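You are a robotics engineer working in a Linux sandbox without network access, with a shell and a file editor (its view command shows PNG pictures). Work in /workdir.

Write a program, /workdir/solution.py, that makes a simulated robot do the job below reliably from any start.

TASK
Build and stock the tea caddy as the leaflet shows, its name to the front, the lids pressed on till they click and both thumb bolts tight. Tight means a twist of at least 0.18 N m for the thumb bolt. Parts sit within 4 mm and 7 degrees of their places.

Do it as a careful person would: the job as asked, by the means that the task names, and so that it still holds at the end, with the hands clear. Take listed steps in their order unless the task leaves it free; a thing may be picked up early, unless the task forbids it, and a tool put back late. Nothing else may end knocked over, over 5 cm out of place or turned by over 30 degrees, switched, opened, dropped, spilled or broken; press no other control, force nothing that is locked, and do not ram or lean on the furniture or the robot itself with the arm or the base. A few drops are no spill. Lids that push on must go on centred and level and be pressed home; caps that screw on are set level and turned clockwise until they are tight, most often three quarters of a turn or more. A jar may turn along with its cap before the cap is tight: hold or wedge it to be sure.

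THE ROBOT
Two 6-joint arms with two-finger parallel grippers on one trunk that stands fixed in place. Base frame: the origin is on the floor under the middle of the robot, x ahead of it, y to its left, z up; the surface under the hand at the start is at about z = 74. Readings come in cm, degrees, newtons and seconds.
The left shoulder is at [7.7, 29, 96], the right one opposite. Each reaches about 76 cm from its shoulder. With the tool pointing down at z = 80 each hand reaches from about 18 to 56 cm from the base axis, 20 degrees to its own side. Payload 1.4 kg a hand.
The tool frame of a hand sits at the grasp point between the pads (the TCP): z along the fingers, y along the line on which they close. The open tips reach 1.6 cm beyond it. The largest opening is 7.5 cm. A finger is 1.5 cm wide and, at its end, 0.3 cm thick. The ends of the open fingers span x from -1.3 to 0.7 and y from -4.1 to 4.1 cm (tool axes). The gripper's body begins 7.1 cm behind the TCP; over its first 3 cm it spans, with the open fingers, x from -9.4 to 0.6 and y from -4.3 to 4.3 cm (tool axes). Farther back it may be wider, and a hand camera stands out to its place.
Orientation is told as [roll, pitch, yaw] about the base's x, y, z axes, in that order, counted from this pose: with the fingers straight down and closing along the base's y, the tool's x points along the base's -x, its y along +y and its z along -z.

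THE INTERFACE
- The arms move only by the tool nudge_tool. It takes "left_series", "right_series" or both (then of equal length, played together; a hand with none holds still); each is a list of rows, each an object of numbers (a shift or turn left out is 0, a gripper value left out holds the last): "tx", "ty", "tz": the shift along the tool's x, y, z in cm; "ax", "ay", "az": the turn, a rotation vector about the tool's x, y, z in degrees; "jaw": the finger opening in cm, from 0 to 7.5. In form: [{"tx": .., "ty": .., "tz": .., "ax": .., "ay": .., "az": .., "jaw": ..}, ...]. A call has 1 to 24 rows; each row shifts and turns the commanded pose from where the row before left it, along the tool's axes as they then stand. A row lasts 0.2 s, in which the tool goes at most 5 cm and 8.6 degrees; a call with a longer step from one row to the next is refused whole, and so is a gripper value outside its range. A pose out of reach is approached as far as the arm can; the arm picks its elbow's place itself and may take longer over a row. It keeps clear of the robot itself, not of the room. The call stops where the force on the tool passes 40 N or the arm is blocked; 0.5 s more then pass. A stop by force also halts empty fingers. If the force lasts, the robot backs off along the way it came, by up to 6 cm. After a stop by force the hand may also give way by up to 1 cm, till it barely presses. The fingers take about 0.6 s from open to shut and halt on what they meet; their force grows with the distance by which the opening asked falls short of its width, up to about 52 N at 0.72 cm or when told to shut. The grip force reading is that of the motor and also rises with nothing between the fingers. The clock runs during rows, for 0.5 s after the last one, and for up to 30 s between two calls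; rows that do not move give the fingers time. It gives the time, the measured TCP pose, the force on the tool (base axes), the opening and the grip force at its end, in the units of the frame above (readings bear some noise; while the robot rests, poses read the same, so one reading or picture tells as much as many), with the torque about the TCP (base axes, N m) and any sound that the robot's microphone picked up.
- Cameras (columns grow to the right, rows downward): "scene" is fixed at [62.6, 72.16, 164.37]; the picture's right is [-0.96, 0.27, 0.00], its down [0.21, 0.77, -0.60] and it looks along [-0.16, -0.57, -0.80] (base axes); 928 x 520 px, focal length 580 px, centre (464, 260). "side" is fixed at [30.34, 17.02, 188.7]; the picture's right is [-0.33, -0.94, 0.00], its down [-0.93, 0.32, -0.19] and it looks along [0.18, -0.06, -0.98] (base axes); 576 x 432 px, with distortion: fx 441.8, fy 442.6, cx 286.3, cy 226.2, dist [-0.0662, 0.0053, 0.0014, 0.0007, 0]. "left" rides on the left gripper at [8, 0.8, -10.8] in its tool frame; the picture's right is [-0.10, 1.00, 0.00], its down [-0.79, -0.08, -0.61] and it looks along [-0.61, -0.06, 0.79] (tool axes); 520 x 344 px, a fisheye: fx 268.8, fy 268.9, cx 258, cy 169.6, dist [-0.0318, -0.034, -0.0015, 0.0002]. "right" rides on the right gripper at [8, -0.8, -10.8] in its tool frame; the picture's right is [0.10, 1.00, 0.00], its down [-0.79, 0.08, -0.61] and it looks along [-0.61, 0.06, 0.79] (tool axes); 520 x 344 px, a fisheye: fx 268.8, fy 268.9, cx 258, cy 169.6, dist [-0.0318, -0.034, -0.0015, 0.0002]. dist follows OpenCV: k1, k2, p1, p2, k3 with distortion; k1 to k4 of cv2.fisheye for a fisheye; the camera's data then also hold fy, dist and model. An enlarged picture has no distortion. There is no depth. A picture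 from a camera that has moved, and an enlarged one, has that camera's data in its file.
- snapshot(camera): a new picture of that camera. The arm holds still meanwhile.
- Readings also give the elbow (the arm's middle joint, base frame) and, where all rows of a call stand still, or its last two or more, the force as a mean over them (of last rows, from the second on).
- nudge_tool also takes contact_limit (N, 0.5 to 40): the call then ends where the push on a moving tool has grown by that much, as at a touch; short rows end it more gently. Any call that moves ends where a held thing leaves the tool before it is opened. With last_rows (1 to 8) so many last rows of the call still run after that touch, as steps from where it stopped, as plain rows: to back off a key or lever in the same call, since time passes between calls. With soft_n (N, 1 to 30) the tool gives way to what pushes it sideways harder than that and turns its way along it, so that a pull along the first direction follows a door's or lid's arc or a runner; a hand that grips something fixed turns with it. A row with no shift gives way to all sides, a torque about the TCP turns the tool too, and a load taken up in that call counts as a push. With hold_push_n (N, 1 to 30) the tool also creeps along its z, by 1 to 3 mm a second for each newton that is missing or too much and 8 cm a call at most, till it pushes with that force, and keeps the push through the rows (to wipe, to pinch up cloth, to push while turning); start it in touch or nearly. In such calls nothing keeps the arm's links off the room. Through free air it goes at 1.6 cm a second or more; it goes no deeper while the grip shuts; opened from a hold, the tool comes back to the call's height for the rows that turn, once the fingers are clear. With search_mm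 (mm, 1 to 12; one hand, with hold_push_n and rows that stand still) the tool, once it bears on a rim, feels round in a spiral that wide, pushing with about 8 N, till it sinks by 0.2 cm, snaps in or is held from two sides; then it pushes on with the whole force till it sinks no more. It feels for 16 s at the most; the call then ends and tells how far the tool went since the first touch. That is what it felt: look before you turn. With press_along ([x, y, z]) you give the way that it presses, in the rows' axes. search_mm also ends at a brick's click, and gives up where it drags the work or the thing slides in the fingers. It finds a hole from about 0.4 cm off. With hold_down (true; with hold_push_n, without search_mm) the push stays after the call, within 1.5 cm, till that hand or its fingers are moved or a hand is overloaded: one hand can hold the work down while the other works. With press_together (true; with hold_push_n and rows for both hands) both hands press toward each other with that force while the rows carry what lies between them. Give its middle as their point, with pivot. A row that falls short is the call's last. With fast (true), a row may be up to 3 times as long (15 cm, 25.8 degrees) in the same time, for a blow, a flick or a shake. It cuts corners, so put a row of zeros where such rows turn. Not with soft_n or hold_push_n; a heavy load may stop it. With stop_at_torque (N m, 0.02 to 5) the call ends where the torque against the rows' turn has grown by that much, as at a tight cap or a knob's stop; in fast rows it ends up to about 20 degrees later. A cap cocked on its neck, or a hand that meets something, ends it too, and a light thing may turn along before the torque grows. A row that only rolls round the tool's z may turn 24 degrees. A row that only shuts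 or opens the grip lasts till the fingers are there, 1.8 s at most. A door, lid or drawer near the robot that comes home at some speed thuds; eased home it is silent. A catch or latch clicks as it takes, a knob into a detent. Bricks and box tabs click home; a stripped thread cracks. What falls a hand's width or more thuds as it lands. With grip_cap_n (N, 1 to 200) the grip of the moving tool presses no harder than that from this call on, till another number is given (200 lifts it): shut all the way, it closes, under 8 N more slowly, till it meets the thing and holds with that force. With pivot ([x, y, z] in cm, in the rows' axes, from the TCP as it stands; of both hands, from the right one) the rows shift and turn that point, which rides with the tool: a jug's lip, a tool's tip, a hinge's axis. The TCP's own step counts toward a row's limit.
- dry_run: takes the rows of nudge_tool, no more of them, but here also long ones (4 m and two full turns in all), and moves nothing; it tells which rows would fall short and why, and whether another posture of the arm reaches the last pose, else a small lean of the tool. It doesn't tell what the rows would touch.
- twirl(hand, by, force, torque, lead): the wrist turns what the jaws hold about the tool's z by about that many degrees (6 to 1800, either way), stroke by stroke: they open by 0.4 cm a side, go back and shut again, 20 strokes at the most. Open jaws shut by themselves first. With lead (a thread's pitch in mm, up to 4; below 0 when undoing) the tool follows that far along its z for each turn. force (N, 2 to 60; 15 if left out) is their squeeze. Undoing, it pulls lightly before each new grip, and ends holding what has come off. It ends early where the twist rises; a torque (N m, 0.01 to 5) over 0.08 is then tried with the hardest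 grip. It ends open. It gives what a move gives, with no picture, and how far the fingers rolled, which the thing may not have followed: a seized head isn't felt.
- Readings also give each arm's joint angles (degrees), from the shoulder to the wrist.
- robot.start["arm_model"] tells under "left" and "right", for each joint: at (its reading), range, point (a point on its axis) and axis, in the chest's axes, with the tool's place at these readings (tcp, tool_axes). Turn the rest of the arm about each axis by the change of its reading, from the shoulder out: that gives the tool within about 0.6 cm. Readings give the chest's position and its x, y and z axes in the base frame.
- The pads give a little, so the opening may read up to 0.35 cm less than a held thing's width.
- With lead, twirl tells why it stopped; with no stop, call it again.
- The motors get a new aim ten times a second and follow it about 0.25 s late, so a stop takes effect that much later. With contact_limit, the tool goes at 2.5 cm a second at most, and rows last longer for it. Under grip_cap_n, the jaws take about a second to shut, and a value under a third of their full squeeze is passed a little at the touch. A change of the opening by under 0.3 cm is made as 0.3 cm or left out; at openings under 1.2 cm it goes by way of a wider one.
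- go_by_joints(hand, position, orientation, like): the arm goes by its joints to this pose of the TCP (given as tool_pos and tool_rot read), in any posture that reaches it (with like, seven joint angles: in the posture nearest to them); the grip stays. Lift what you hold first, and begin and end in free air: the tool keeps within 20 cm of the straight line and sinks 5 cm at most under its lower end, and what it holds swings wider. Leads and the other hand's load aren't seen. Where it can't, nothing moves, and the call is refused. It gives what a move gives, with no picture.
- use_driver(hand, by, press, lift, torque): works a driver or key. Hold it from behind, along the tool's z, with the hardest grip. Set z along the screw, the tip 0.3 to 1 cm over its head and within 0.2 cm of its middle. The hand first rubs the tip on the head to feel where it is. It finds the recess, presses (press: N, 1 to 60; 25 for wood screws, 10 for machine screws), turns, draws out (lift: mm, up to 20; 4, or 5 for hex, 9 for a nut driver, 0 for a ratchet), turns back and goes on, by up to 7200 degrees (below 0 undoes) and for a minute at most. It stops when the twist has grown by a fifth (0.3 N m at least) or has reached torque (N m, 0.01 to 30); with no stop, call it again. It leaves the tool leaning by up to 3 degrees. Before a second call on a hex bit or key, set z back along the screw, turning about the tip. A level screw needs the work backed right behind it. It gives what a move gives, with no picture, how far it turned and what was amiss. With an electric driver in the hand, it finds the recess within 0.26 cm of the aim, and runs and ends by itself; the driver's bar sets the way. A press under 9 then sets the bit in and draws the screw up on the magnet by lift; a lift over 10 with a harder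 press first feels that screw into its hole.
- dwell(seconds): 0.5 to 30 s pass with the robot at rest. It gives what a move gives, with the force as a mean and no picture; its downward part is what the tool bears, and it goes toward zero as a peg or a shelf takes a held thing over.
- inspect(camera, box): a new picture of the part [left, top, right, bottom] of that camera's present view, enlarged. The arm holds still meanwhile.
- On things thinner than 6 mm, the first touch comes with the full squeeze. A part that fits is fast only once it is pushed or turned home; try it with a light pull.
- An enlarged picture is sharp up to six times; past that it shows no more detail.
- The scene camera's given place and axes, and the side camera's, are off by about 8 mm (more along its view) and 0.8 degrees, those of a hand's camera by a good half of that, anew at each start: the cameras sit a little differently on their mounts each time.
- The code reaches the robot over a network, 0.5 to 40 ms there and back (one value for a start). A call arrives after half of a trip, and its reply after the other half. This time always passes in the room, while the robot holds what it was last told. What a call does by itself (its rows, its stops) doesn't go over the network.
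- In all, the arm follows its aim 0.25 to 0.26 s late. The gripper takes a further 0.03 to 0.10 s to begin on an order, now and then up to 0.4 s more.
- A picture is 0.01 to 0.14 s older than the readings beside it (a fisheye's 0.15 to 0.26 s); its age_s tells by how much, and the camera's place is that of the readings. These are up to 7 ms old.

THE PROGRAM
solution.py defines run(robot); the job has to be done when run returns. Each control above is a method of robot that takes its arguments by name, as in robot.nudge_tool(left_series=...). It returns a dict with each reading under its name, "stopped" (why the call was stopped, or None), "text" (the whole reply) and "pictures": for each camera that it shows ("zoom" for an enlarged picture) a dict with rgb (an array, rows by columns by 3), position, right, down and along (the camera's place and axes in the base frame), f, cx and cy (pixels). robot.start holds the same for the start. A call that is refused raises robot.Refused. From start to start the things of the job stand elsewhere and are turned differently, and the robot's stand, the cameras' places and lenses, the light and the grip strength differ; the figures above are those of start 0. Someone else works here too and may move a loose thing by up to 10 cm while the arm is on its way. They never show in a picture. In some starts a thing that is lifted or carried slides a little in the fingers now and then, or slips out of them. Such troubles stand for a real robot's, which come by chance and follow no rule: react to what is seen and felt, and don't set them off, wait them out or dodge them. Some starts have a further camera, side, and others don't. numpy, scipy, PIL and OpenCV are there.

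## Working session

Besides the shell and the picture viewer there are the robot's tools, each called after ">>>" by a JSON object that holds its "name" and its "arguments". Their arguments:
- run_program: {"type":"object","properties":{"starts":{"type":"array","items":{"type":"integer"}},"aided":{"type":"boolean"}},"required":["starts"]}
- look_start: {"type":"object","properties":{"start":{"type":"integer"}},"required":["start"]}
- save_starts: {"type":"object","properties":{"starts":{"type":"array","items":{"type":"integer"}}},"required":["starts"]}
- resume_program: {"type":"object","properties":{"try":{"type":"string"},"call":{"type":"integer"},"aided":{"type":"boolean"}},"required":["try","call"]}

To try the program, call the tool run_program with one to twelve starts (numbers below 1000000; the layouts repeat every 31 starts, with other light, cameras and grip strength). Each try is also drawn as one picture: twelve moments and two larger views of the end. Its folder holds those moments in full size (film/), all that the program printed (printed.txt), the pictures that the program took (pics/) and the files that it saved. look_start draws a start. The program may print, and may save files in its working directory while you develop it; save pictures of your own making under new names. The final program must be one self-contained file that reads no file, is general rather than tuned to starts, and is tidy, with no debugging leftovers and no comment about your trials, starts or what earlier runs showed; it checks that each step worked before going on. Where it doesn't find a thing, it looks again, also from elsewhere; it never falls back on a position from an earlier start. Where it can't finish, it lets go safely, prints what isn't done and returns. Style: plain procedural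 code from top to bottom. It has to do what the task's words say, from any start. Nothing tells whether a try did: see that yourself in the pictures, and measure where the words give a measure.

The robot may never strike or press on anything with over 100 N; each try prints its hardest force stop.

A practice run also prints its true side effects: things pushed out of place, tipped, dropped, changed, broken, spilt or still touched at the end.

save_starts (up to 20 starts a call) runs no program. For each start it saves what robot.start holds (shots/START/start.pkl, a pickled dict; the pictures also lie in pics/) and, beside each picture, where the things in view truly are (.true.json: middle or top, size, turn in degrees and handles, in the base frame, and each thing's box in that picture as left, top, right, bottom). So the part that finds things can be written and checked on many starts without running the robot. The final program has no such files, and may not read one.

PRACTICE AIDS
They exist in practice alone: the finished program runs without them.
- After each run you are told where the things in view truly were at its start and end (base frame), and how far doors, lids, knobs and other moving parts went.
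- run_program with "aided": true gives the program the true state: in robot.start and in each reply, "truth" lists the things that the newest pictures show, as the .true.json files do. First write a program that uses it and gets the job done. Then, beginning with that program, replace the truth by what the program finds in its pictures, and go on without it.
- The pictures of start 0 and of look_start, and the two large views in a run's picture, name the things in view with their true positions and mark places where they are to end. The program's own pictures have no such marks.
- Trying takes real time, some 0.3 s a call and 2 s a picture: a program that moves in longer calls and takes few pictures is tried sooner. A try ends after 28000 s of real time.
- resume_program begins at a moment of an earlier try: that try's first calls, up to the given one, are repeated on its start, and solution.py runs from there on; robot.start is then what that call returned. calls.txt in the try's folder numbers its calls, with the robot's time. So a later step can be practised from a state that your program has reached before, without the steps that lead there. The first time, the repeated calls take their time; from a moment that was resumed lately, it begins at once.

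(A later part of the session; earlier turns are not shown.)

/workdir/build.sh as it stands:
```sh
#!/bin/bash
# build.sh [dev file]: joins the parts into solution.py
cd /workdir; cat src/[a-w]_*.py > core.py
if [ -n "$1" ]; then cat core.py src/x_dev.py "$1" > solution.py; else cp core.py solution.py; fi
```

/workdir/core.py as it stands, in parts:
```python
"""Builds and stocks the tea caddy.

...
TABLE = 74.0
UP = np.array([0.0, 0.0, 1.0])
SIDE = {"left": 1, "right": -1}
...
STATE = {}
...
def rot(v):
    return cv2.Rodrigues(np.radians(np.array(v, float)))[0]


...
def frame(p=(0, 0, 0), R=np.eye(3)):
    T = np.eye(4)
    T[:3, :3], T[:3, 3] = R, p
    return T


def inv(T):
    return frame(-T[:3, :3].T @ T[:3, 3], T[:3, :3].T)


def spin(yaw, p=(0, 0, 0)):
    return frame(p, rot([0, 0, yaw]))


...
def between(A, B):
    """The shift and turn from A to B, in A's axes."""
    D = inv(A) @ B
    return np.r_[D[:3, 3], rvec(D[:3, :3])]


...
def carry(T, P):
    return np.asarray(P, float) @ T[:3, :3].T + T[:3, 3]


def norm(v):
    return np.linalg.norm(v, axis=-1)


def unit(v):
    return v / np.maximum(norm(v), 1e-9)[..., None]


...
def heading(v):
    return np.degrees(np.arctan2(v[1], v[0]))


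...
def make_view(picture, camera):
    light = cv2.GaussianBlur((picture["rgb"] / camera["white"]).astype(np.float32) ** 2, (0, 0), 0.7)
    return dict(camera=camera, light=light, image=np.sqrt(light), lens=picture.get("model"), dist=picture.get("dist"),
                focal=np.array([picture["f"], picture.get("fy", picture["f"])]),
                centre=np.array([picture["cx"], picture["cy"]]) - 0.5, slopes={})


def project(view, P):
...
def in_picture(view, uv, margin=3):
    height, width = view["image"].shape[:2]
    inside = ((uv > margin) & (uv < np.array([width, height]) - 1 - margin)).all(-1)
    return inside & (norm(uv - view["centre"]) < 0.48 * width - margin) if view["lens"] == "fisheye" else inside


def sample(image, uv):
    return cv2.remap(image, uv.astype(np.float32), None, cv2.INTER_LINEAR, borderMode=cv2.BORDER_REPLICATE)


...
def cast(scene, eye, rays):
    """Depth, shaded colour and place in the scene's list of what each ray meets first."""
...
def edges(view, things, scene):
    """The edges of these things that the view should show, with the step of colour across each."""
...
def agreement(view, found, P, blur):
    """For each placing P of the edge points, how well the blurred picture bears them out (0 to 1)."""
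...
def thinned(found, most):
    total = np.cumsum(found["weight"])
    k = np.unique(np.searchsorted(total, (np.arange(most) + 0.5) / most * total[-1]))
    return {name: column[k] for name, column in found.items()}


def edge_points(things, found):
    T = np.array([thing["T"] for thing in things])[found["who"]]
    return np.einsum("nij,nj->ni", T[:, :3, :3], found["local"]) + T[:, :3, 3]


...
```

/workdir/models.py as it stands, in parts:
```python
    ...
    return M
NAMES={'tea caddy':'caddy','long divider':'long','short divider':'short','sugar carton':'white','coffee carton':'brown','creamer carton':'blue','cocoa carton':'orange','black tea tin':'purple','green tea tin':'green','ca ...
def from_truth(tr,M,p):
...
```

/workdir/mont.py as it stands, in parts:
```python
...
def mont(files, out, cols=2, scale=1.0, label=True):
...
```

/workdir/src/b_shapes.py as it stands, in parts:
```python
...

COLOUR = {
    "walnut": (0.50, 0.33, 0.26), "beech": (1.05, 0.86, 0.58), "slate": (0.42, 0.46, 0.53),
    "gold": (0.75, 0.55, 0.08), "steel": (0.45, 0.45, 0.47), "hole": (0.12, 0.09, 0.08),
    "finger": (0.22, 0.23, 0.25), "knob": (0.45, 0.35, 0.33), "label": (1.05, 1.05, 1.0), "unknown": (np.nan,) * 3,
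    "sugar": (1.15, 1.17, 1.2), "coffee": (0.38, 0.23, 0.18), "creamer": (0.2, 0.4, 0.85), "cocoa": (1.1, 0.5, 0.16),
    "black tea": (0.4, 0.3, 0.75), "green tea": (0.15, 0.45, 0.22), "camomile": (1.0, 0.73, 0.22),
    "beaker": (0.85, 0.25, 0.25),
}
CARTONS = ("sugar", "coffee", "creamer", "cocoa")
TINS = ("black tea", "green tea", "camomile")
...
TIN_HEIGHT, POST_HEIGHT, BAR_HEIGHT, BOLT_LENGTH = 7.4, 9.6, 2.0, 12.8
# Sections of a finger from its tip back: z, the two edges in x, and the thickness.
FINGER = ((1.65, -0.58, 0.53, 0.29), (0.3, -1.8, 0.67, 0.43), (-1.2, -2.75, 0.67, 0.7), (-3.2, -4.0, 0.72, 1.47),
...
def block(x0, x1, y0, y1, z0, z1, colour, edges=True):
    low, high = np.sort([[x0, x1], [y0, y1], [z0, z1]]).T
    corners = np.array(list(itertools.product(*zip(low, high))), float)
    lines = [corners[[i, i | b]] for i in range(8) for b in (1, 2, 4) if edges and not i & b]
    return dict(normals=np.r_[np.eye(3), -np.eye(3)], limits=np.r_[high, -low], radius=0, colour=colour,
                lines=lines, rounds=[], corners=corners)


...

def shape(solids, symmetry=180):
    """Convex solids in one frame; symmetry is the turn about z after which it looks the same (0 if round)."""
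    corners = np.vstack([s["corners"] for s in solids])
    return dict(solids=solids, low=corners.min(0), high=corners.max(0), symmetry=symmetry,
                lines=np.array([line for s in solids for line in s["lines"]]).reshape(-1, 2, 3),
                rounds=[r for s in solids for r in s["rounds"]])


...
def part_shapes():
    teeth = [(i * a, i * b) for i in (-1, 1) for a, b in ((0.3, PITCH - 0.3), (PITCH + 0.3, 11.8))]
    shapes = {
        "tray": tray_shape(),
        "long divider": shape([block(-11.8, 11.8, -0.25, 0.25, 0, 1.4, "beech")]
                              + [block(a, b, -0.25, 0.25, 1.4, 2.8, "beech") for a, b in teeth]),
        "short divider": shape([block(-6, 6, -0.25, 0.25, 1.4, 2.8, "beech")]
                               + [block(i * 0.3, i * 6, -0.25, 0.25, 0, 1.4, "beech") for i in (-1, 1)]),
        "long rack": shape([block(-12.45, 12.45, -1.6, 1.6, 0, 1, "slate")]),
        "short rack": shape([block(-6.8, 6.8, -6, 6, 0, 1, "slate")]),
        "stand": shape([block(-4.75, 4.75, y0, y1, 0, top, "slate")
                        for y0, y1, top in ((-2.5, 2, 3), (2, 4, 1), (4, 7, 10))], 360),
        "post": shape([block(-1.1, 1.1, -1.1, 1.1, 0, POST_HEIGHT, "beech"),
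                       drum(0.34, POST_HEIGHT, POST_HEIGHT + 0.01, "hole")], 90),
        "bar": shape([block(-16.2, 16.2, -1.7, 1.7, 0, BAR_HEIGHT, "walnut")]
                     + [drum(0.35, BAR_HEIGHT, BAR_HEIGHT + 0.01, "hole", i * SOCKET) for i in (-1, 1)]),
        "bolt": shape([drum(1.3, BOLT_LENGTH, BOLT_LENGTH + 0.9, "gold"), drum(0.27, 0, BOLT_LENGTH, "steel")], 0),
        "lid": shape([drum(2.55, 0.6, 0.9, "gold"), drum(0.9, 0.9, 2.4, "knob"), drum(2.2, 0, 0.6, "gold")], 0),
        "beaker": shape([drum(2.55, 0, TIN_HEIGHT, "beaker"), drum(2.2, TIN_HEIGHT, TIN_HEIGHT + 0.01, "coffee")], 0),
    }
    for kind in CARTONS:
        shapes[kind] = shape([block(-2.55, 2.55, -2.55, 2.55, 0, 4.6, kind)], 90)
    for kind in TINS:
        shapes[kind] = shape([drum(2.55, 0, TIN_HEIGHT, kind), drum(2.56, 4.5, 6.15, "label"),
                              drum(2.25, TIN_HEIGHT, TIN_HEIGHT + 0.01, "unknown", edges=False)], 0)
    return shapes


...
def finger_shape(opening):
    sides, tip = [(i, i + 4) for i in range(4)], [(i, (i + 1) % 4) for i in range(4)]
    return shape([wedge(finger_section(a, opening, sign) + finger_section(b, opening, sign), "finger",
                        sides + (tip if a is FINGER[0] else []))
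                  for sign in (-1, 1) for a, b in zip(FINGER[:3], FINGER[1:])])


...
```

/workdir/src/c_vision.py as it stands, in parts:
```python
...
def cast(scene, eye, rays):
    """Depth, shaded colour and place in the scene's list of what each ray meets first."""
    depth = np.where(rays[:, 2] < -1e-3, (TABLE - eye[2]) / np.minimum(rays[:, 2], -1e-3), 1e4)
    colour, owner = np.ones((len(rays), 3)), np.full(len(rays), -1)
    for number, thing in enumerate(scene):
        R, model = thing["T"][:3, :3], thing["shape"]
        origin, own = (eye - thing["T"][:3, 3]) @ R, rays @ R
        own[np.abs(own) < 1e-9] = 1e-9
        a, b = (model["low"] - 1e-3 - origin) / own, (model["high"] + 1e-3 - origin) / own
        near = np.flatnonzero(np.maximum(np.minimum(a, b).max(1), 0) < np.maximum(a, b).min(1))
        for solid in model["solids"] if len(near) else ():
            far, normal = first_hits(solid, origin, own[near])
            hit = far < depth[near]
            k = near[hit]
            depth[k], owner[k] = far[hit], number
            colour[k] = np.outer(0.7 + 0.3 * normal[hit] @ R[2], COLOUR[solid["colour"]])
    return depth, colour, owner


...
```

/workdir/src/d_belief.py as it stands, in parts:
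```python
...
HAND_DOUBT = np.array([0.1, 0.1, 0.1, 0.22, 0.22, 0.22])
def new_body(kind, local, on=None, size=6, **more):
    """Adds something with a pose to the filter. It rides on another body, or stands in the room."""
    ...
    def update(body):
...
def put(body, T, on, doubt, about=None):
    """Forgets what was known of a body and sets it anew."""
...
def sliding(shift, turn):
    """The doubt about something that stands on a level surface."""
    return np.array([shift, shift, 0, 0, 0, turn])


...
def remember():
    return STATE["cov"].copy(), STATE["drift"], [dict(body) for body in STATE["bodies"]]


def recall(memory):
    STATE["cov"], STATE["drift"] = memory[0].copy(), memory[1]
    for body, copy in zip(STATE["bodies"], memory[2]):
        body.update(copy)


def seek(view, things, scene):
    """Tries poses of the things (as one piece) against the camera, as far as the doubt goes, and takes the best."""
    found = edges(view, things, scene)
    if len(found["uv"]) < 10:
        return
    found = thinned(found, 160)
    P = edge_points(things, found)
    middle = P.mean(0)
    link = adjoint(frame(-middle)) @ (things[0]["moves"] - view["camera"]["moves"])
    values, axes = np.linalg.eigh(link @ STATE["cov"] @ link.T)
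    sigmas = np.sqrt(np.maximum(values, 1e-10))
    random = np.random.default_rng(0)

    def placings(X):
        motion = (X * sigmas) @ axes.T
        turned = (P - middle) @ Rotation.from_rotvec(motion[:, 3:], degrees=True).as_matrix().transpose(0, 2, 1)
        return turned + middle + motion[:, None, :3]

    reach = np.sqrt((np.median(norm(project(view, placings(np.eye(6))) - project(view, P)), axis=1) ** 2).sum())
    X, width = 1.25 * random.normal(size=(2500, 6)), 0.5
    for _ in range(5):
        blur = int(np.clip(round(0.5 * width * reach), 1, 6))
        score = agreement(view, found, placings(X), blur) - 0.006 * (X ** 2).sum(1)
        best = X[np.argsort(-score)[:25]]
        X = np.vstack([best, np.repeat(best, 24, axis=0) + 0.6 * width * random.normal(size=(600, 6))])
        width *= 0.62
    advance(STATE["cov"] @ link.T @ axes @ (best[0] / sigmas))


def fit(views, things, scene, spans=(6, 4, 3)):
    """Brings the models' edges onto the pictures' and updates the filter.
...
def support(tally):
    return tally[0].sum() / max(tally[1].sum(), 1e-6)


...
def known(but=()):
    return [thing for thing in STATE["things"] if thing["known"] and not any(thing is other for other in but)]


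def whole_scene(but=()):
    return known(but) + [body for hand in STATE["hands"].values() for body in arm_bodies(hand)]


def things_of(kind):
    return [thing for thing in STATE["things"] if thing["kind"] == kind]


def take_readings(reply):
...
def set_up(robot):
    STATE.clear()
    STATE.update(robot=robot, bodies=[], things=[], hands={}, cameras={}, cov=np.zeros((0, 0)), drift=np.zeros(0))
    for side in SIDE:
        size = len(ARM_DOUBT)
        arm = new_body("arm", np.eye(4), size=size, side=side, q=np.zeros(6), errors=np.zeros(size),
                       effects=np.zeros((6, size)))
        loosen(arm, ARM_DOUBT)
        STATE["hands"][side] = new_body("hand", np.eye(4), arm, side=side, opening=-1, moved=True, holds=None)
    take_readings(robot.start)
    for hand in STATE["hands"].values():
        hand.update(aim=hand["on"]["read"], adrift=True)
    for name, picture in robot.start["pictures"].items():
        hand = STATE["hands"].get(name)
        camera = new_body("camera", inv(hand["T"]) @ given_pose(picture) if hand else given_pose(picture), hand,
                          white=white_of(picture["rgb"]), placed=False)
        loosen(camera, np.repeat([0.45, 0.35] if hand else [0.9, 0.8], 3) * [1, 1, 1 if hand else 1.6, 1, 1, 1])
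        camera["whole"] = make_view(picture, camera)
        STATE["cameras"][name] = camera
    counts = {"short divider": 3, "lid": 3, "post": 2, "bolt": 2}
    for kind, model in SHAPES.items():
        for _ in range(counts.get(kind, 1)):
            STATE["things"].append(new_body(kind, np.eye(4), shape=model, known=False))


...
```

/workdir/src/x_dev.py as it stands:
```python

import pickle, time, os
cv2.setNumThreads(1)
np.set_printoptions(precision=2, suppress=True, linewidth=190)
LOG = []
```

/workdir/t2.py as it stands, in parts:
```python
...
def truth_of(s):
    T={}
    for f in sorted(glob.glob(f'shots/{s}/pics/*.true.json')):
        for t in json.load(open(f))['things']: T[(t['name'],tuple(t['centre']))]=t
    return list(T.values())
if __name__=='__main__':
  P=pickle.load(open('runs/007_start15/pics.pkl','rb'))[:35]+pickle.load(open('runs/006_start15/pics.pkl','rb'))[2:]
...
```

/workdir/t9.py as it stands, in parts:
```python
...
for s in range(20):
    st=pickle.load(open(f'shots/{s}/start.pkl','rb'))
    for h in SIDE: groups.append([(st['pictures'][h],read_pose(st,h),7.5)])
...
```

View /workdir/tmp/a.png

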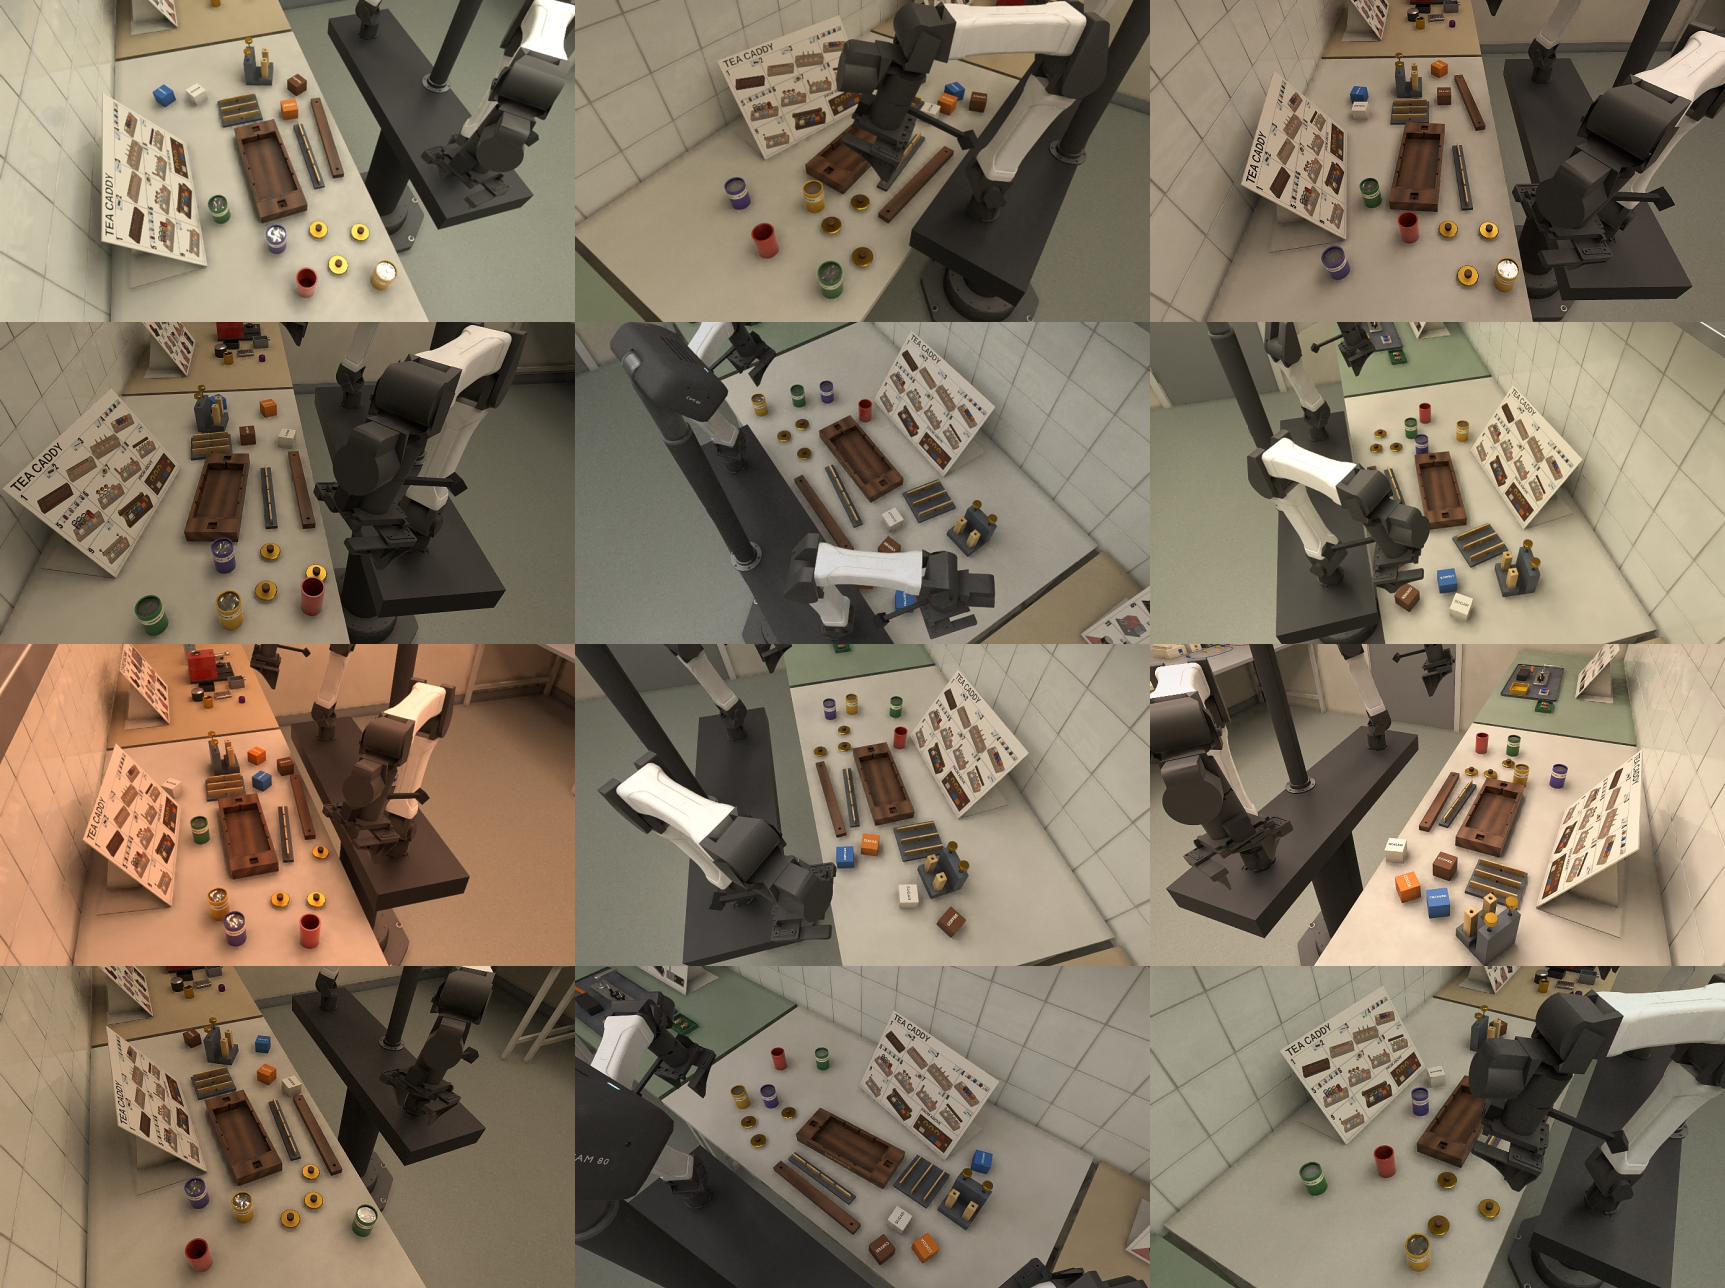

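View /workdir/tmp/b.png

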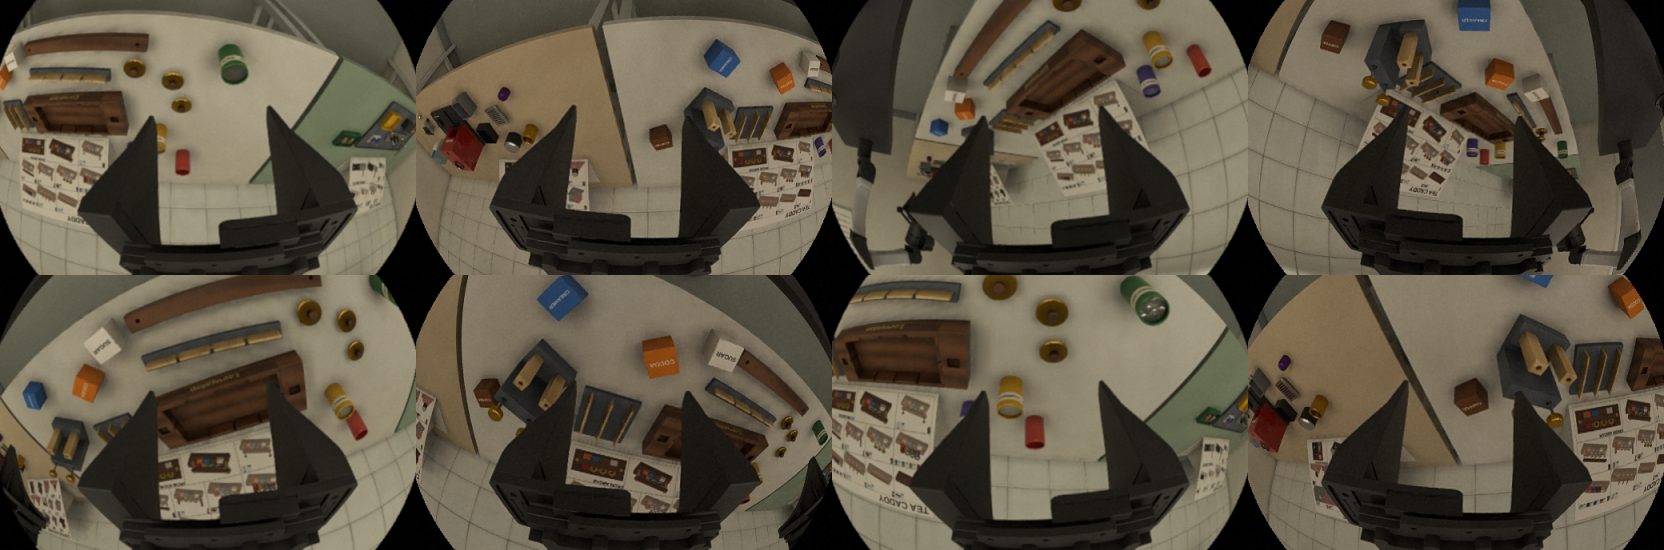

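```bash
cd /workdir/src && python3 - <<'E'
import re
s=open('d_belief.py').read()
s=s.replace("""    X, width = 1.25 * random""","""    if reach < 2:
        return
    X, width = 1.25 * random""")
s=s.replace("""            STATE["things"].append(new_body(kind, np.eye(4), shape=model, known=False))
""","""            STATE["things"].append(new_body(kind, np.eye(4), shape=model, known=False, lost=False, done=False))
    for kind, (holder, places) in HOLDERS.items():
        for thing, place in zip(things_of(kind), places):
            thing.update(on=things_of(holder)[0], local=place)
""")
open('d_belief.py','w').write(s)
s=open('b_shapes.py').read()
s=s.replace("""# Sections of""","""# The holders that parts come in, and the parts' places in them.
HOLDERS = {
    "long divider": ("long rack", [frame((0, 0, 0.4))]),
    "short divider": ("short rack", [spin(90, (x, 0, 0.4)) for x in (-4.2, 0, 4.2)]),
    "post": ("stand", [frame((x, 0, 0.4)) for x in (-2.8, 2.8)]),
    "bolt": ("stand", [frame((x, 5.5, 0.4)) for x in (-3, 3)]),
}
# Sections of""").replace("block(-6.8, 6.8, -6, 6, 0, 1","block(-6, 6, -6.8, 6.8, 0, 1")
open('b_shapes.py','w').write(s)
E
cat > f_find.py <<'E'
# ---------------------------------------------------------------- finding things

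GRID_STEP = 0.8
GRID = np.stack(np.meshgrid(np.arange(12, 92, GRID_STEP), np.arange(-72, 76, GRID_STEP), [TABLE], indexing="ij"),
                -1)[:, :, 0]


def likeness(a, b):
    """How alike two colours are (0 to 1), going more by hue than by brightness."""
    d = np.log(np.asarray(a) + 0.06) - np.log(np.asarray(b) + 0.06)
    return np.exp(-0.5 * (((d[..., 0] - d[..., 1]) / 0.17) ** 2 + ((d[..., 2] - d[..., 1]) / 0.27) ** 2
                          + (d.mean(-1) / 0.45) ** 2))


def with_riders(thing):
    return [thing] + [rider for other in STATE["things"] if other["on"] is thing for rider in with_riders(other)]


def corners_of(thing, grow=0.0):
    model = thing["shape"]
    return carry(thing["T"], list(itertools.product(*zip(model["low"] - grow, model["high"] + grow))))


def colour_fit(view, group, scene):
    """How well the picture has the things' colours, how well the table's round them, and how much of them shows."""
    eye = view["camera"]["T"][:3, 3]
    corners = np.vstack([corners_of(thing, 1.2) for thing in group])
    low, high = corners.min(0), corners.max(0)
    P = low + (high - low) * np.random.default_rng(0).random((900, 3))
    uv, rays = project(view, P), unit(P - eye)
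    _, paint, owner = cast(group + scene, eye, rays)
    like = likeness(sample(view["image"], uv[None])[0], paint)
    usable = in_picture(view, uv) & np.isfinite(like)
    on_it, round_it = usable & (owner >= 0) & (owner < len(group)), usable & (owner < 0)
    whole = np.isfinite(cast(group, eye, rays)[1][:, 0]) & (cast(group, eye, rays)[2] >= 0)
    return (like[on_it].sum() / max(on_it.sum(), 1), like[round_it].sum() / max(round_it.sum(), 1),
            on_it.sum() / max(whole.sum(), 1))


def patches(view, thing, scene, near):
    """Places on the table where the picture has a patch of the thing's colour and size, with the patch's heading."""
    model, eye = thing["shape"], view["camera"]["T"][:3, 3]
    size = model["high"] - model["low"]
    P = GRID + UP * size[2] / 2
    uv = project(view, P)
    image = sample(view["image"], uv)
    free = in_picture(view, uv) & (norm(GRID - near[0]) < near[1] + size[0] if near else True)
    free[free] = cast(scene, eye, unit(P[free] - eye))[2] < 0
    like = (free * likeness(image, 0.85 * np.array(COLOUR[model["solids"][0]["colour"]]))).astype(np.float32)
    level = image.mean(-1)
    busy = np.minimum(np.abs(level - cv2.blur(level, (5, 5))) / 0.05, 1).astype(np.float32)
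    half = int(size[:2].max() / 2 / GRID_STEP) + 2
    offsets = GRID_STEP * np.stack(np.meshgrid(*[np.arange(-half, half + 1)] * 2, [0], indexing="ij"), -1)[:, :, 0]
    yaws = np.arange(0, 180, 10) if size[0] > 1.5 * size[1] else [0]
    scores = []
    for yaw in yaws:
        kernel = (np.abs(offsets @ rot([0, 0, yaw])) < size / 2 + 0.3).all(-1).astype(np.float32)
        kernel /= kernel.sum()
        scores.append(cv2.filter2D(like, -1, kernel) * np.minimum(cv2.filter2D(busy * like, -1, kernel) / 0.1, 1))
    best, spots = np.max(scores, axis=0), []
    while len(spots) < (14 if thing["kind"] == "sugar" else 5) and best.max() > 0.12:
        at = np.unravel_index(best.argmax(), best.shape)
        spots.append((GRID[at], yaws[np.argmax([score[at] for score in scores])] if len(yaws) > 1 else None))
        best[norm(GRID - GRID[at]) < max(4, 0.4 * size[0])] = 0
    return spots


def guesses(view, thing, scene, near):
    """Poses at which the thing's edges roughly show in the view, with a score for each."""
    found_poses, symmetry = [], thing["shape"]["symmetry"]
    locals_ = [(inv(thing["T"]) @ rider["T"], rider["shape"]) for rider in with_riders(thing)]
    shifts = np.array([(x, y, 0) for x in np.arange(-3, 3.1, 0.6) for y in np.arange(-3, 3.1, 0.6)])
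    for spot, yaw in patches(view, thing, scene, near):
        blur = int(np.clip(round(0.3 * view["focal"][0] / norm(spot - view["camera"]["T"][:3, 3])), 1, 5))
        tried = []
        for turn in np.arange(0, max(symmetry, 1), 15) if yaw is None else yaw + np.array([-5, 0, 5]):
            group = [dict(T=spin(turn, spot) @ local, shape=model) for local, model in locals_]
            found = edges(view, group, group + scene)
            if found["weight"].sum() > 2:
                found = thinned(found, 70)
                score = agreement(view, found, edge_points(group, found) + shifts[:, None], blur)
                tried.append((score.max(), spin(turn, spot + shifts[score.argmax()])))
        found_poses += sorted(tried, key=lambda guess: -guess[0])[:1]
    return found_poses


def try_pose(thing, T, view, scene):
    """Fits the thing to the view from about T. Gives how much the picture then looks like it (0 to 1)."""
    group = with_riders(thing)
    put(thing, T, None, sliding(1.0, 6 if thing["shape"]["symmetry"] else 0))
    seek(view, group, group + scene)
    tally = fit([view], group, group + scene, (4, 3))
    colour, table, shown = colour_fit(view, group, scene)
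    thing["why"] = np.array([support(tally), colour, table, shown])
    return support(tally) * min(colour / 0.55, 1) * min(table / 0.55, 1) * min(shown / 0.7, 1)


def find(thing, views, near=None):
    """Looks for a thing anywhere on the table, or within a (point, radius). True if it is found."""
    scene = whole_scene(with_riders(thing))
    ranked = sorted(((score, T, view) for view in views for score, T in guesses(view, thing, scene, near)),
                    key=lambda guess: -guess[0])
    before, best, after = remember(), 0.55, None
    for _, T, view in ranked[:4]:
        score = try_pose(thing, T, view, scene)
        if score > best:
            best, after = score, remember()
            after[2][[b is thing for b in STATE["bodies"]].index(True)]["score"] = score
        recall(before)
        if best > 0.8:
            break
    if after:
        recall(after)
        for member in with_riders(thing):
            member.update(known=True, lost=False)
    return bool(after)


def register(view):
    """Fits all known things to a new view. Gives the tally for them, or None if the view would not fit."""
    things, scene, before = known(), whole_scene(), remember()
    standing = [thing for thing in things if not any(hand["holds"] is thing for hand in STATE["hands"].values())]
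    seek(view, standing, scene)
    tally = fit([view], things, scene)
    if tally[1].sum() > 15 and support(tally) > 0.4:
        view["camera"]["placed"] = True
        return tally
    recall(before)
    return None


def calibrate_camera(hand, views):
    """Finds where a hand's camera sits from the outline of the open fingers in its pictures."""
    fingers = dict(hand, shape=finger_shape(hand["opening"]), T=hand["T"])
    stand_in = new_body("fingers", np.eye(4), hand, shape=fingers["shape"])
    before, tries = remember(), []
    for view in views:
        seek(view, [stand_in], [stand_in])
        tries.append((support(fit(views, [stand_in], [stand_in], (4, 3, 3))), remember()))
        recall(before)
    score, after = max(tries, key=lambda attempt: attempt[0])
    recall(after)
    return score


E
cd ..; cat > t11.py <<'E'
import sys,time,pickle,os
exec(open('core.py').read()+open('src/x_dev.py').read())
from t2 import truth_of
from mont import mont
NAMES={'tea caddy':'tray','sugar carton':'sugar','coffee carton':'coffee','creamer carton':'creamer','cocoa carton':'cocoa','black tea tin':'black tea','green tea tin':'green tea','camomile tin':'camomile','spoon beaker':'beaker','handle post':'post','handle bar':'bar'}
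ORDER=['tray','bar','long rack','short rack','stand','creamer','cocoa','beaker','black tea','green tea','camomile','coffee','sugar','lid']
def test(s,use):
    class R: start=pickle.load(open(f'shots/{s}/start.pkl','rb'))
    set_up(R); P=pickle.load(open(f'runs/010_start{s}/pics.pkl','rb')); t0=time.time()
    msg=''
    for h in SIDE:
        cam=STATE['cameras'][h]; vs=[make_view(p,cam) for p in P if p['cam']==h][:3]
        L=cam['local'].copy(); sc=calibrate_camera(STATE['hands'][h],vs); msg+=f'{sc:.2f}{between(L,cam["local"])[:3]} '
    print(s,msg,'%.1fs'%(time.time()-t0))
    for k in sorted({p['read']['time'] for p in P}):
        ps=[p for p in P if p['read']['time']==k and p['cam'] in use]; take_readings(ps[0]['read'])
        for hand in STATE['hands'].values(): put(hand,hand['on']['T'],hand['on'],HAND_DOUBT)
        views=[make_view(p,STATE['cameras'][p['cam']]) for p in ps]; msg='  '
        tray=things_of('tray')[0]
        if not tray['known']: find(tray,views); msg+=f"tray {tray.get('score',0):.2f} "
        if not tray['known']: print('  no tray'); continue
        ok=[]
        for p,v in zip(ps,views):
            t=register(v); msg+=f"{p['cam'][:2]}:{support(t) if t is not None else -1:.2f} "
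            if t is not None: ok.append(v)
        for kind in ORDER:
            for th in things_of(kind):
                if not th['known']:
                    if find(th,ok): msg+=f"{kind[:5]} {th['score']:.2f} "
                    else: msg+=f"[{kind}] "; break
        print(msg,'%.0fs'%(time.time()-t0))
    err=[]
    for t in truth_of(s):
        kind=NAMES.get(t['name'],t['name']); d=min((th['T'][:2,3]-t['centre'][:2] for th in things_of(kind)),key=norm); err.append(d)
    err=np.array(err); print('  mean',err.mean(0),'dev',norm(err-np.median(err,0)).round(1))
if __name__=='__main__':
    for s in sys.argv[2:]: test(int(s),sys.argv[1].split(','))
E
./build.sh; export OMP_NUM_THREADS=1; python3 t11.py left,right,scene,side 0 1 > tmp/o1 2>&1 & python3 t11.py left,right,scene 6 13 >tmp/o2 2>&1; wait; cat tmp/o1 tmp/o2
```

```text
0 0.80[-0.    0.01 -0.32] 0.78[0.48 0.15 0.03]  0.5s
  tray 0.91 le:0.83 ri:0.91 sc:0.69 si:0.85 bar 0.82 long  0.88 short 0.91 stand 0.86 [creamer] [cocoa] [beaker] [black tea] [green tea] camom 0.61 coffe 0.84 [sugar] [lid]  9s
  le:0.85 ri:0.91 sc:0.83 si:0.92 [creamer] [cocoa] [beaker] black 0.68 [green tea] [sugar] [lid]  13s
  le:0.89 ri:0.92 [creamer] [cocoa] [beaker] [green tea] [sugar] [lid]  15s
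  le:0.87 ri:0.91 [creamer] [cocoa] [beaker] [green tea] [sugar] [lid]  16s
  mean [-19.17  -0.39] dev [ 0.1  0.1  0.1  0.1  0.1 75.2  0.  86.5 42.6  0.3 72.8  0.3 70.2  0.1  0.1  0. ]
1 0.82[-0.05  0.12  0.71] 0.71[-0.24  0.25  0.31]  0.6s
  tray 0.75 le:0.75 ri:0.93 sc:0.80 si:0.57 bar 0.99 long  0.84 short 0.92 stand 0.84 [creamer] [cocoa] [beaker] black 0.73 [green tea] camom 0.81 coffe 1.00 [sugar] [lid]  12s
  le:0.85 ri:0.84 sc:0.90 si:0.78 [creamer] [cocoa] [beaker] [green tea] [sugar] [lid]  16s
  le:0.90 ri:0.84 cream 0.59 [cocoa] [beaker] [green tea] [sugar] [lid]  18s
  le:0.88 ri:0.89 [cocoa] [beaker] [green tea] [sugar] [lid]  20s
  mean [-9.15 -5.87] dev [ 0.1  0.1  0.   0.   0.1 36.4  0.1  0.1 36.   0.4 65.   0.2 75.   0.1  0.1  0.1]
6 0.83[0.04 0.37 0.83] 0.71[-0.1   0.36 -0.39]  0.5s
  tray 0.82 le:0.82 ri:0.82 sc:0.61 [bar] [long rack] short 0.84 stand 0.86 [creamer] cocoa 0.64 [beaker] black 0.72 [green tea] camom 0.91 coffe 0.84 [sugar] [lid]  7s
  le:0.82 ri:0.89 sc:0.78 bar 0.61 [long rack] [creamer] [beaker] [green tea] [sugar] [lid]  11s
  le:0.75 ri:0.82 long  0.89 [creamer] [beaker] [green tea] [sugar] [lid]  13s
  le:0.82 ri:0.88 [creamer] [beaker] [green tea] [sugar] [lid]  15s
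  mean [-11.77   0.16] dev [ 0.2  0.3  0.1  0.1  0.1 67.8  0.1 38.6  0.1  0.6 55.   0.5 54.3  0.   0.   0.3]
13 0.79[-0.22 -0.03  0.7 ] 0.83[-0.5   0.02  0.21]  0.6s
  tray 0.80 le:0.80 ri:0.92 sc:0.71 bar 0.99 long  0.88 short 0.88 stand 0.86 cream 0.69 cocoa 0.61 [beaker] black 0.64 [green tea] camom 0.60 coffe 0.82 [sugar] [lid]  10s
  le:0.84 ri:0.88 sc:0.85 [beaker] [green tea] [sugar] [lid]  13s
  le:0.83 ri:0.93 [beaker] [green tea] [sugar] [lid]  15s
  le:0.86 ri:0.90 [beaker] [green tea] [sugar] [lid]  16s
  mean [-8.6  -6.93] dev [ 0.2  0.2  0.1  0.1  0.1 32.7  0.1  0.   0.1  0.4 62.2  0.4 87.   0.1  0.1  0.2]
```

```bash
cd /workdir; cat > t12.py <<'E'
from t11 import *
from collections import defaultdict
C=defaultdict(list); crops=[]
for s in (0,1,5,6,10,13,14):
    class R: start=pickle.load(open(f'shots/{s}/start.pkl','rb'))
    set_up(R); P=pickle.load(open(f'runs/010_start{s}/pics.pkl','rb'))
    for t in truth_of(s):
        kind=NAMES.get(t['name'],t['name'])
        if kind in CARTONS+TINS+('beaker','tray','bar'):
            th=things_of(kind)[0]; put(th,spin(t['yaw'],[*t['centre'][:2],74]),None,sliding(.1,.5)); th['known']=True
    for p in P:
        take_readings(p['read'])
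        for hand in STATE['hands'].values(): put(hand,hand['on']['T'],hand['on'],HAND_DOUBT)
        v=make_view(p,STATE['cameras'][p['cam']]); tl=register(v)
        if tl is None: continue
        sc=whole_scene(); eye=v['camera']['T'][:3,3]
        for i,th in enumerate(known()):
            c=corners_of(th,-.6); Q=c.min(0)+np.ptp(c,axis=0)*np.random.rand(400,3); uv=project(v,Q); _,paint,own=cast(sc,eye,unit(Q-eye))
            k=in_picture(v,uv)&(own==i); col=np.array(COLOUR[th['shape']['solids'][0]['colour']]); k&=np.abs(paint[:,0]/paint[:,2]-col[0]/col[2])<1e-3
            if k.sum()>60: C[th['kind']].append(np.median(sample(v['image'],uv[None])[0][k]/(paint[k]/col),0))
            if th['kind']=='sugar' and k.sum()>200 and len(crops)<40:
                u=uv.mean(0).astype(int); crops.append(cv2.resize(cv2.getRectSubPix(p['rgb'][...,::-1].copy(),(80,80),(float(u[0]),float(u[1]))),None,fx=2,fy=2))
for k,c in C.items():
    c=np.array(c); d=np.log(c+.06); f=np.c_[d[:,0]-d[:,1],d[:,2]-d[:,1],d.mean(1)]
    print(k,len(c),np.median(c,0),'std',f.std(0),'range',np.percentile(f-np.median(f,0),[3,97],axis=0).ravel())
mont(crops,'tmp/a.png',10)
E
OMP_NUM_THREADS=1 python3 t12.py
```

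```text
tray 79 [0.47 0.34 0.26] std [0.03 0.04 0.09] range [-0.08 -0.05 -0.14  0.03  0.11  0.17]
bar 59 [0.54 0.41 0.33] std [0.03 0.04 0.09] range [-0.06 -0.05 -0.17  0.04  0.08  0.16]
beaker 58 [1.06 0.53 0.49] std [0.16 0.03 0.16] range [-0.39 -0.05 -0.24  0.11  0.05  0.24]
sugar 62 [1.16 1.15 1.15] std [0.03 0.1  0.11] range [-0.05 -0.04 -0.18  0.02  0.03  0.15]
creamer 65 [0.35 0.56 0.94] std [0.06 0.05 0.08] range [-0.07 -0.15 -0.15  0.19  0.06  0.11]
black tea 63 [0.58 0.51 0.84] std [0.03 0.12 0.12] range [-0.09 -0.27 -0.21  0.04  0.11  0.23]
green tea 62 [0.48 0.7  0.48] std [0.1  0.09 0.14] range [-0.11 -0.09 -0.21  0.26  0.27  0.32]
camomile 58 [1.1 0.9 0.4] std [0.04 0.19 0.15] range [-0.11 -0.17 -0.34  0.03  0.47  0.15]
coffee 61 [0.56 0.38 0.27] std [0.05 0.07 0.11] range [-0.05 -0.11 -0.26  0.04  0.08  0.19]
cocoa 60 [1.06 0.62 0.26] std [0.04 0.09 0.09] range [-0.09 -0.14 -0.21  0.05  0.19  0.13]
```

View /workdir/tmp/a.png

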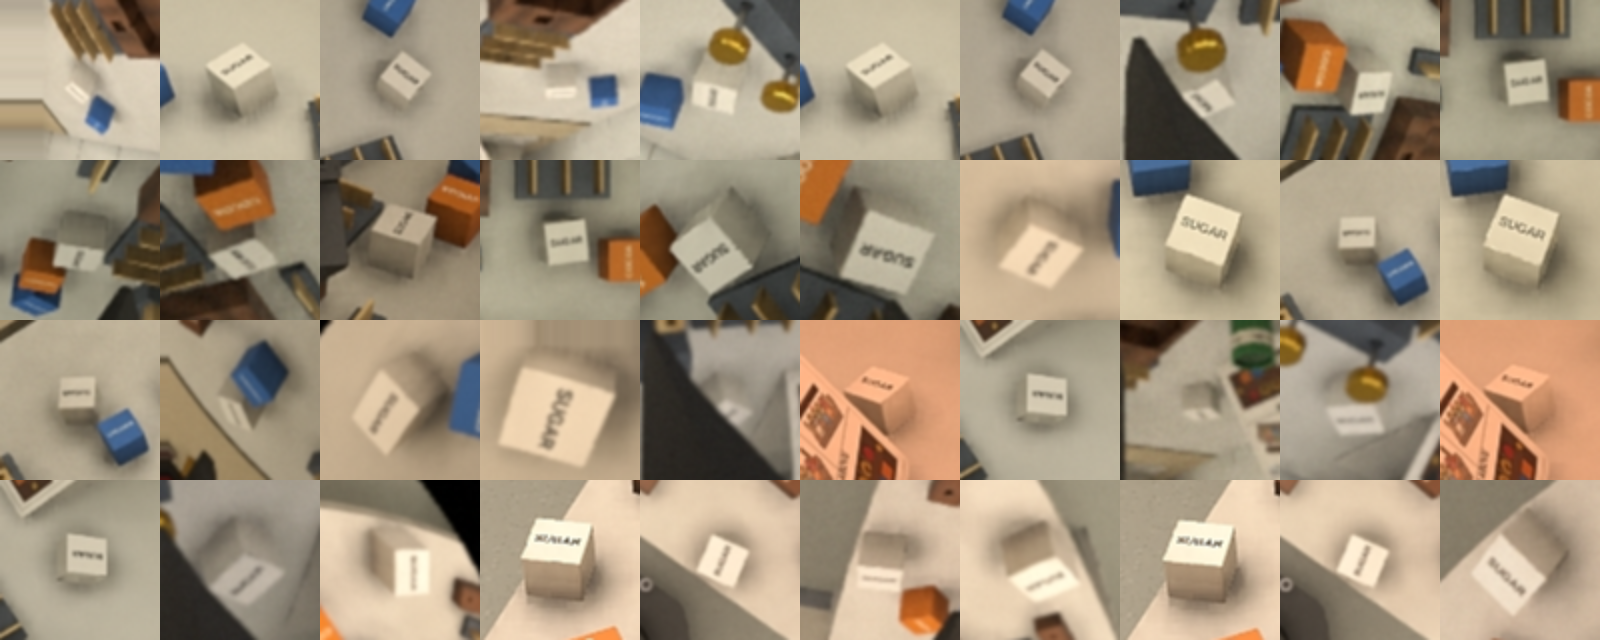

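```bash
cd /workdir && python3 - <<'E'
s=open('src/b_shapes.py').read()
a=s.index('COLOUR = {'); b=s.index('CARTONS =')
s=s[:a]+'''COLOUR = {
    "walnut": (0.5, 0.36, 0.28), "beech": (1.05, 0.86, 0.58), "slate": (0.42, 0.46, 0.53),
    "gold": (0.75, 0.58, 0.2), "steel": (0.45, 0.45, 0.47), "hole": (0.12, 0.09, 0.08),
    "finger": (0.22, 0.23, 0.25), "knob": (0.45, 0.35, 0.3), "label": (1.15, 1.15, 1.1), "unknown": (np.nan,) * 3,
    "sugar": (1.16, 1.15, 1.15), "coffee": (0.56, 0.38, 0.27), "creamer": (0.35, 0.56, 0.94),
    "cocoa": (1.06, 0.62, 0.26), "black tea": (0.58, 0.5, 0.86), "green tea": (0.42, 0.68, 0.45),
    "camomile": (1.1, 0.9, 0.4), "beaker": (1.06, 0.5, 0.47),
}
'''+s[b:]
open('src/b_shapes.py','w').write(s)
s=open('src/c_vision.py').read()
s=s.replace("""        own[np.abs(own) < 1e-9] = 1e-9
""","""        own[np.abs(own) < 1e-9] = 1e-9
        if thing["T"][2, 3] < TABLE + 0.2 and model["high"][2] > 1.5:
            ground = origin + own * depth[:, None]
            shade = 0.25 * np.exp(-norm(ground - np.clip(ground, model["low"], model["high"])) / 2.5)
            colour[owner < 0] *= 1 - shade[owner < 0, None]
""")
open('src/c_vision.py','w').write(s)
s=open('t11.py').read()
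s=s.replace("""msg+=f"[{kind}] ";""","""msg+=f"[{kind} {WHY}] ";""").replace("def test(s,use):","""_tp=try_pose
def try_pose(thing,*a):
    global WHY
    r=_tp(thing,*a)
    if WHY is None or r>WHY[0]: WHY=np.r_[r,thing['why']]
    return r
WHY=None
def test(s,use):
    global WHY""").replace("                    if find(th,ok)","                    WHY=None\n                    if find(th,ok)")
open('t11.py','w').write(s)
E
./build.sh; export OMP_NUM_THREADS=1; python3 t11.py left,right,scene,side 0 1 > tmp/o1 2>&1 & python3 t11.py left,right,scene 6 13 >tmp/o2 2>&1; wait; cat tmp/o1 tmp/o2
```

```text
0 0.80[-0.    0.01 -0.32] 0.78[0.48 0.15 0.03]  0.7s
  tray 0.82 le:0.83 ri:0.92 sc:0.74 si:0.83 bar 0.99 long  0.91 short 0.91 stand 0.87 cream 0.95 cocoa 1.00 beake 0.95 black 0.82 green 0.99 camom 0.96 coffe 0.97 [sugar [0.49 0.49 0.91 0.74 1.  ]] lid 0.95 lid 0.99 lid 0.99  14s
  le:0.89 ri:0.92 sc:0.87 si:0.93 [sugar [0.45 0.45 0.9  0.82 0.97]]  17s
  le:0.88 ri:0.93 sugar 0.64  18s
  le:0.87 ri:0.89  19s
  mean [ 0.57 -1.3 ] dev [ 0.1  0.2  0.1  0.1  0.1 24.5  0.   0.3  0.   0.2  0.2  0.4  0.3  0.1  0.1  0.1]
1 0.82[-0.05  0.12  0.71] 0.71[-0.24  0.25  0.31]  0.6s
  tray 0.77 le:0.77 ri:0.93 sc:0.81 si:0.57 bar 0.99 long  0.89 short 0.91 stand 0.84 cream 0.93 cocoa 0.93 beake 0.90 black 0.95 green 0.97 camom 0.98 coffe 0.98 [sugar [0.43 0.5  0.47 0.7  1.  ]] lid 0.94 lid 0.90 lid 0.74  15s
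  le:0.83 ri:0.78 sc:0.82 si:0.52 sugar 0.71  18s
  le:0.83 ri:0.82  18s
  le:0.84 ri:0.86  19s
  mean [2.37 2.26] dev [ 0.2  0.2  0.3  0.2  0.1 51.2  0.2  0.2  0.1  0.7  0.5  0.4  0.7  0.3  0.3  0.2]
6 0.83[0.04 0.37 0.83] 0.71[-0.1   0.36 -0.39]  0.7s
  tray 0.84 le:0.84 ri:0.84 sc:0.43 bar 0.82 [long rack [0.37 0.37 0.54 0.6  1.  ]] short 0.84 stand 0.88 cream 1.00 cocoa 1.00 beake 0.61 black 0.98 green 0.99 camom 0.98 coffe 0.94 [sugar [0.29 0.29 0.92 0.88 0.91]] lid 0.72 lid 0.63 lid 0.57  11s
  le:0.71 ri:0.80 sc:0.75 [long rack [0.32 0.36 0.48 0.59 1.  ]] [sugar [0.2  0.2  0.92 0.85 0.83]]  15s
  le:0.68 ri:0.77 long  0.91 [sugar [0.32 0.32 0.9  0.92 1.  ]]  17s
  le:0.59 ri:0.91 [sugar [0.28 0.28 0.92 0.94 0.99]]  18s
  mean [-4.14  1.24] dev [ 0.5  0.6  0.2  0.2  0.2 68.1  0.2  0.1  0.2  0.4  0.3  1.2  0.5  0.2  0.3  0.3]
13 0.79[-0.22 -0.03  0.7 ] 0.83[-0.5   0.02  0.21]  0.6s
  tray 0.80 le:0.80 ri:0.92 sc:0.76 bar 0.99 long  0.92 short 0.88 stand 0.86 cream 1.00 cocoa 1.00 beake 0.95 black 0.97 green 0.97 camom 0.95 coffe 0.95 sugar 0.60 lid 0.89 lid 0.76 lid 0.65  12s
  le:0.85 ri:0.88 sc:0.87  13s
  le:0.85 ri:0.93  13s
  le:0.85 ri:0.91  14s
  mean [2.01 0.67] dev [ 0.1  0.1  0.1  0.1  0.2 38.1  0.3  0.2  0.1  0.4  0.4  0.3  0.5  0.3  0.2  0.2]
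```

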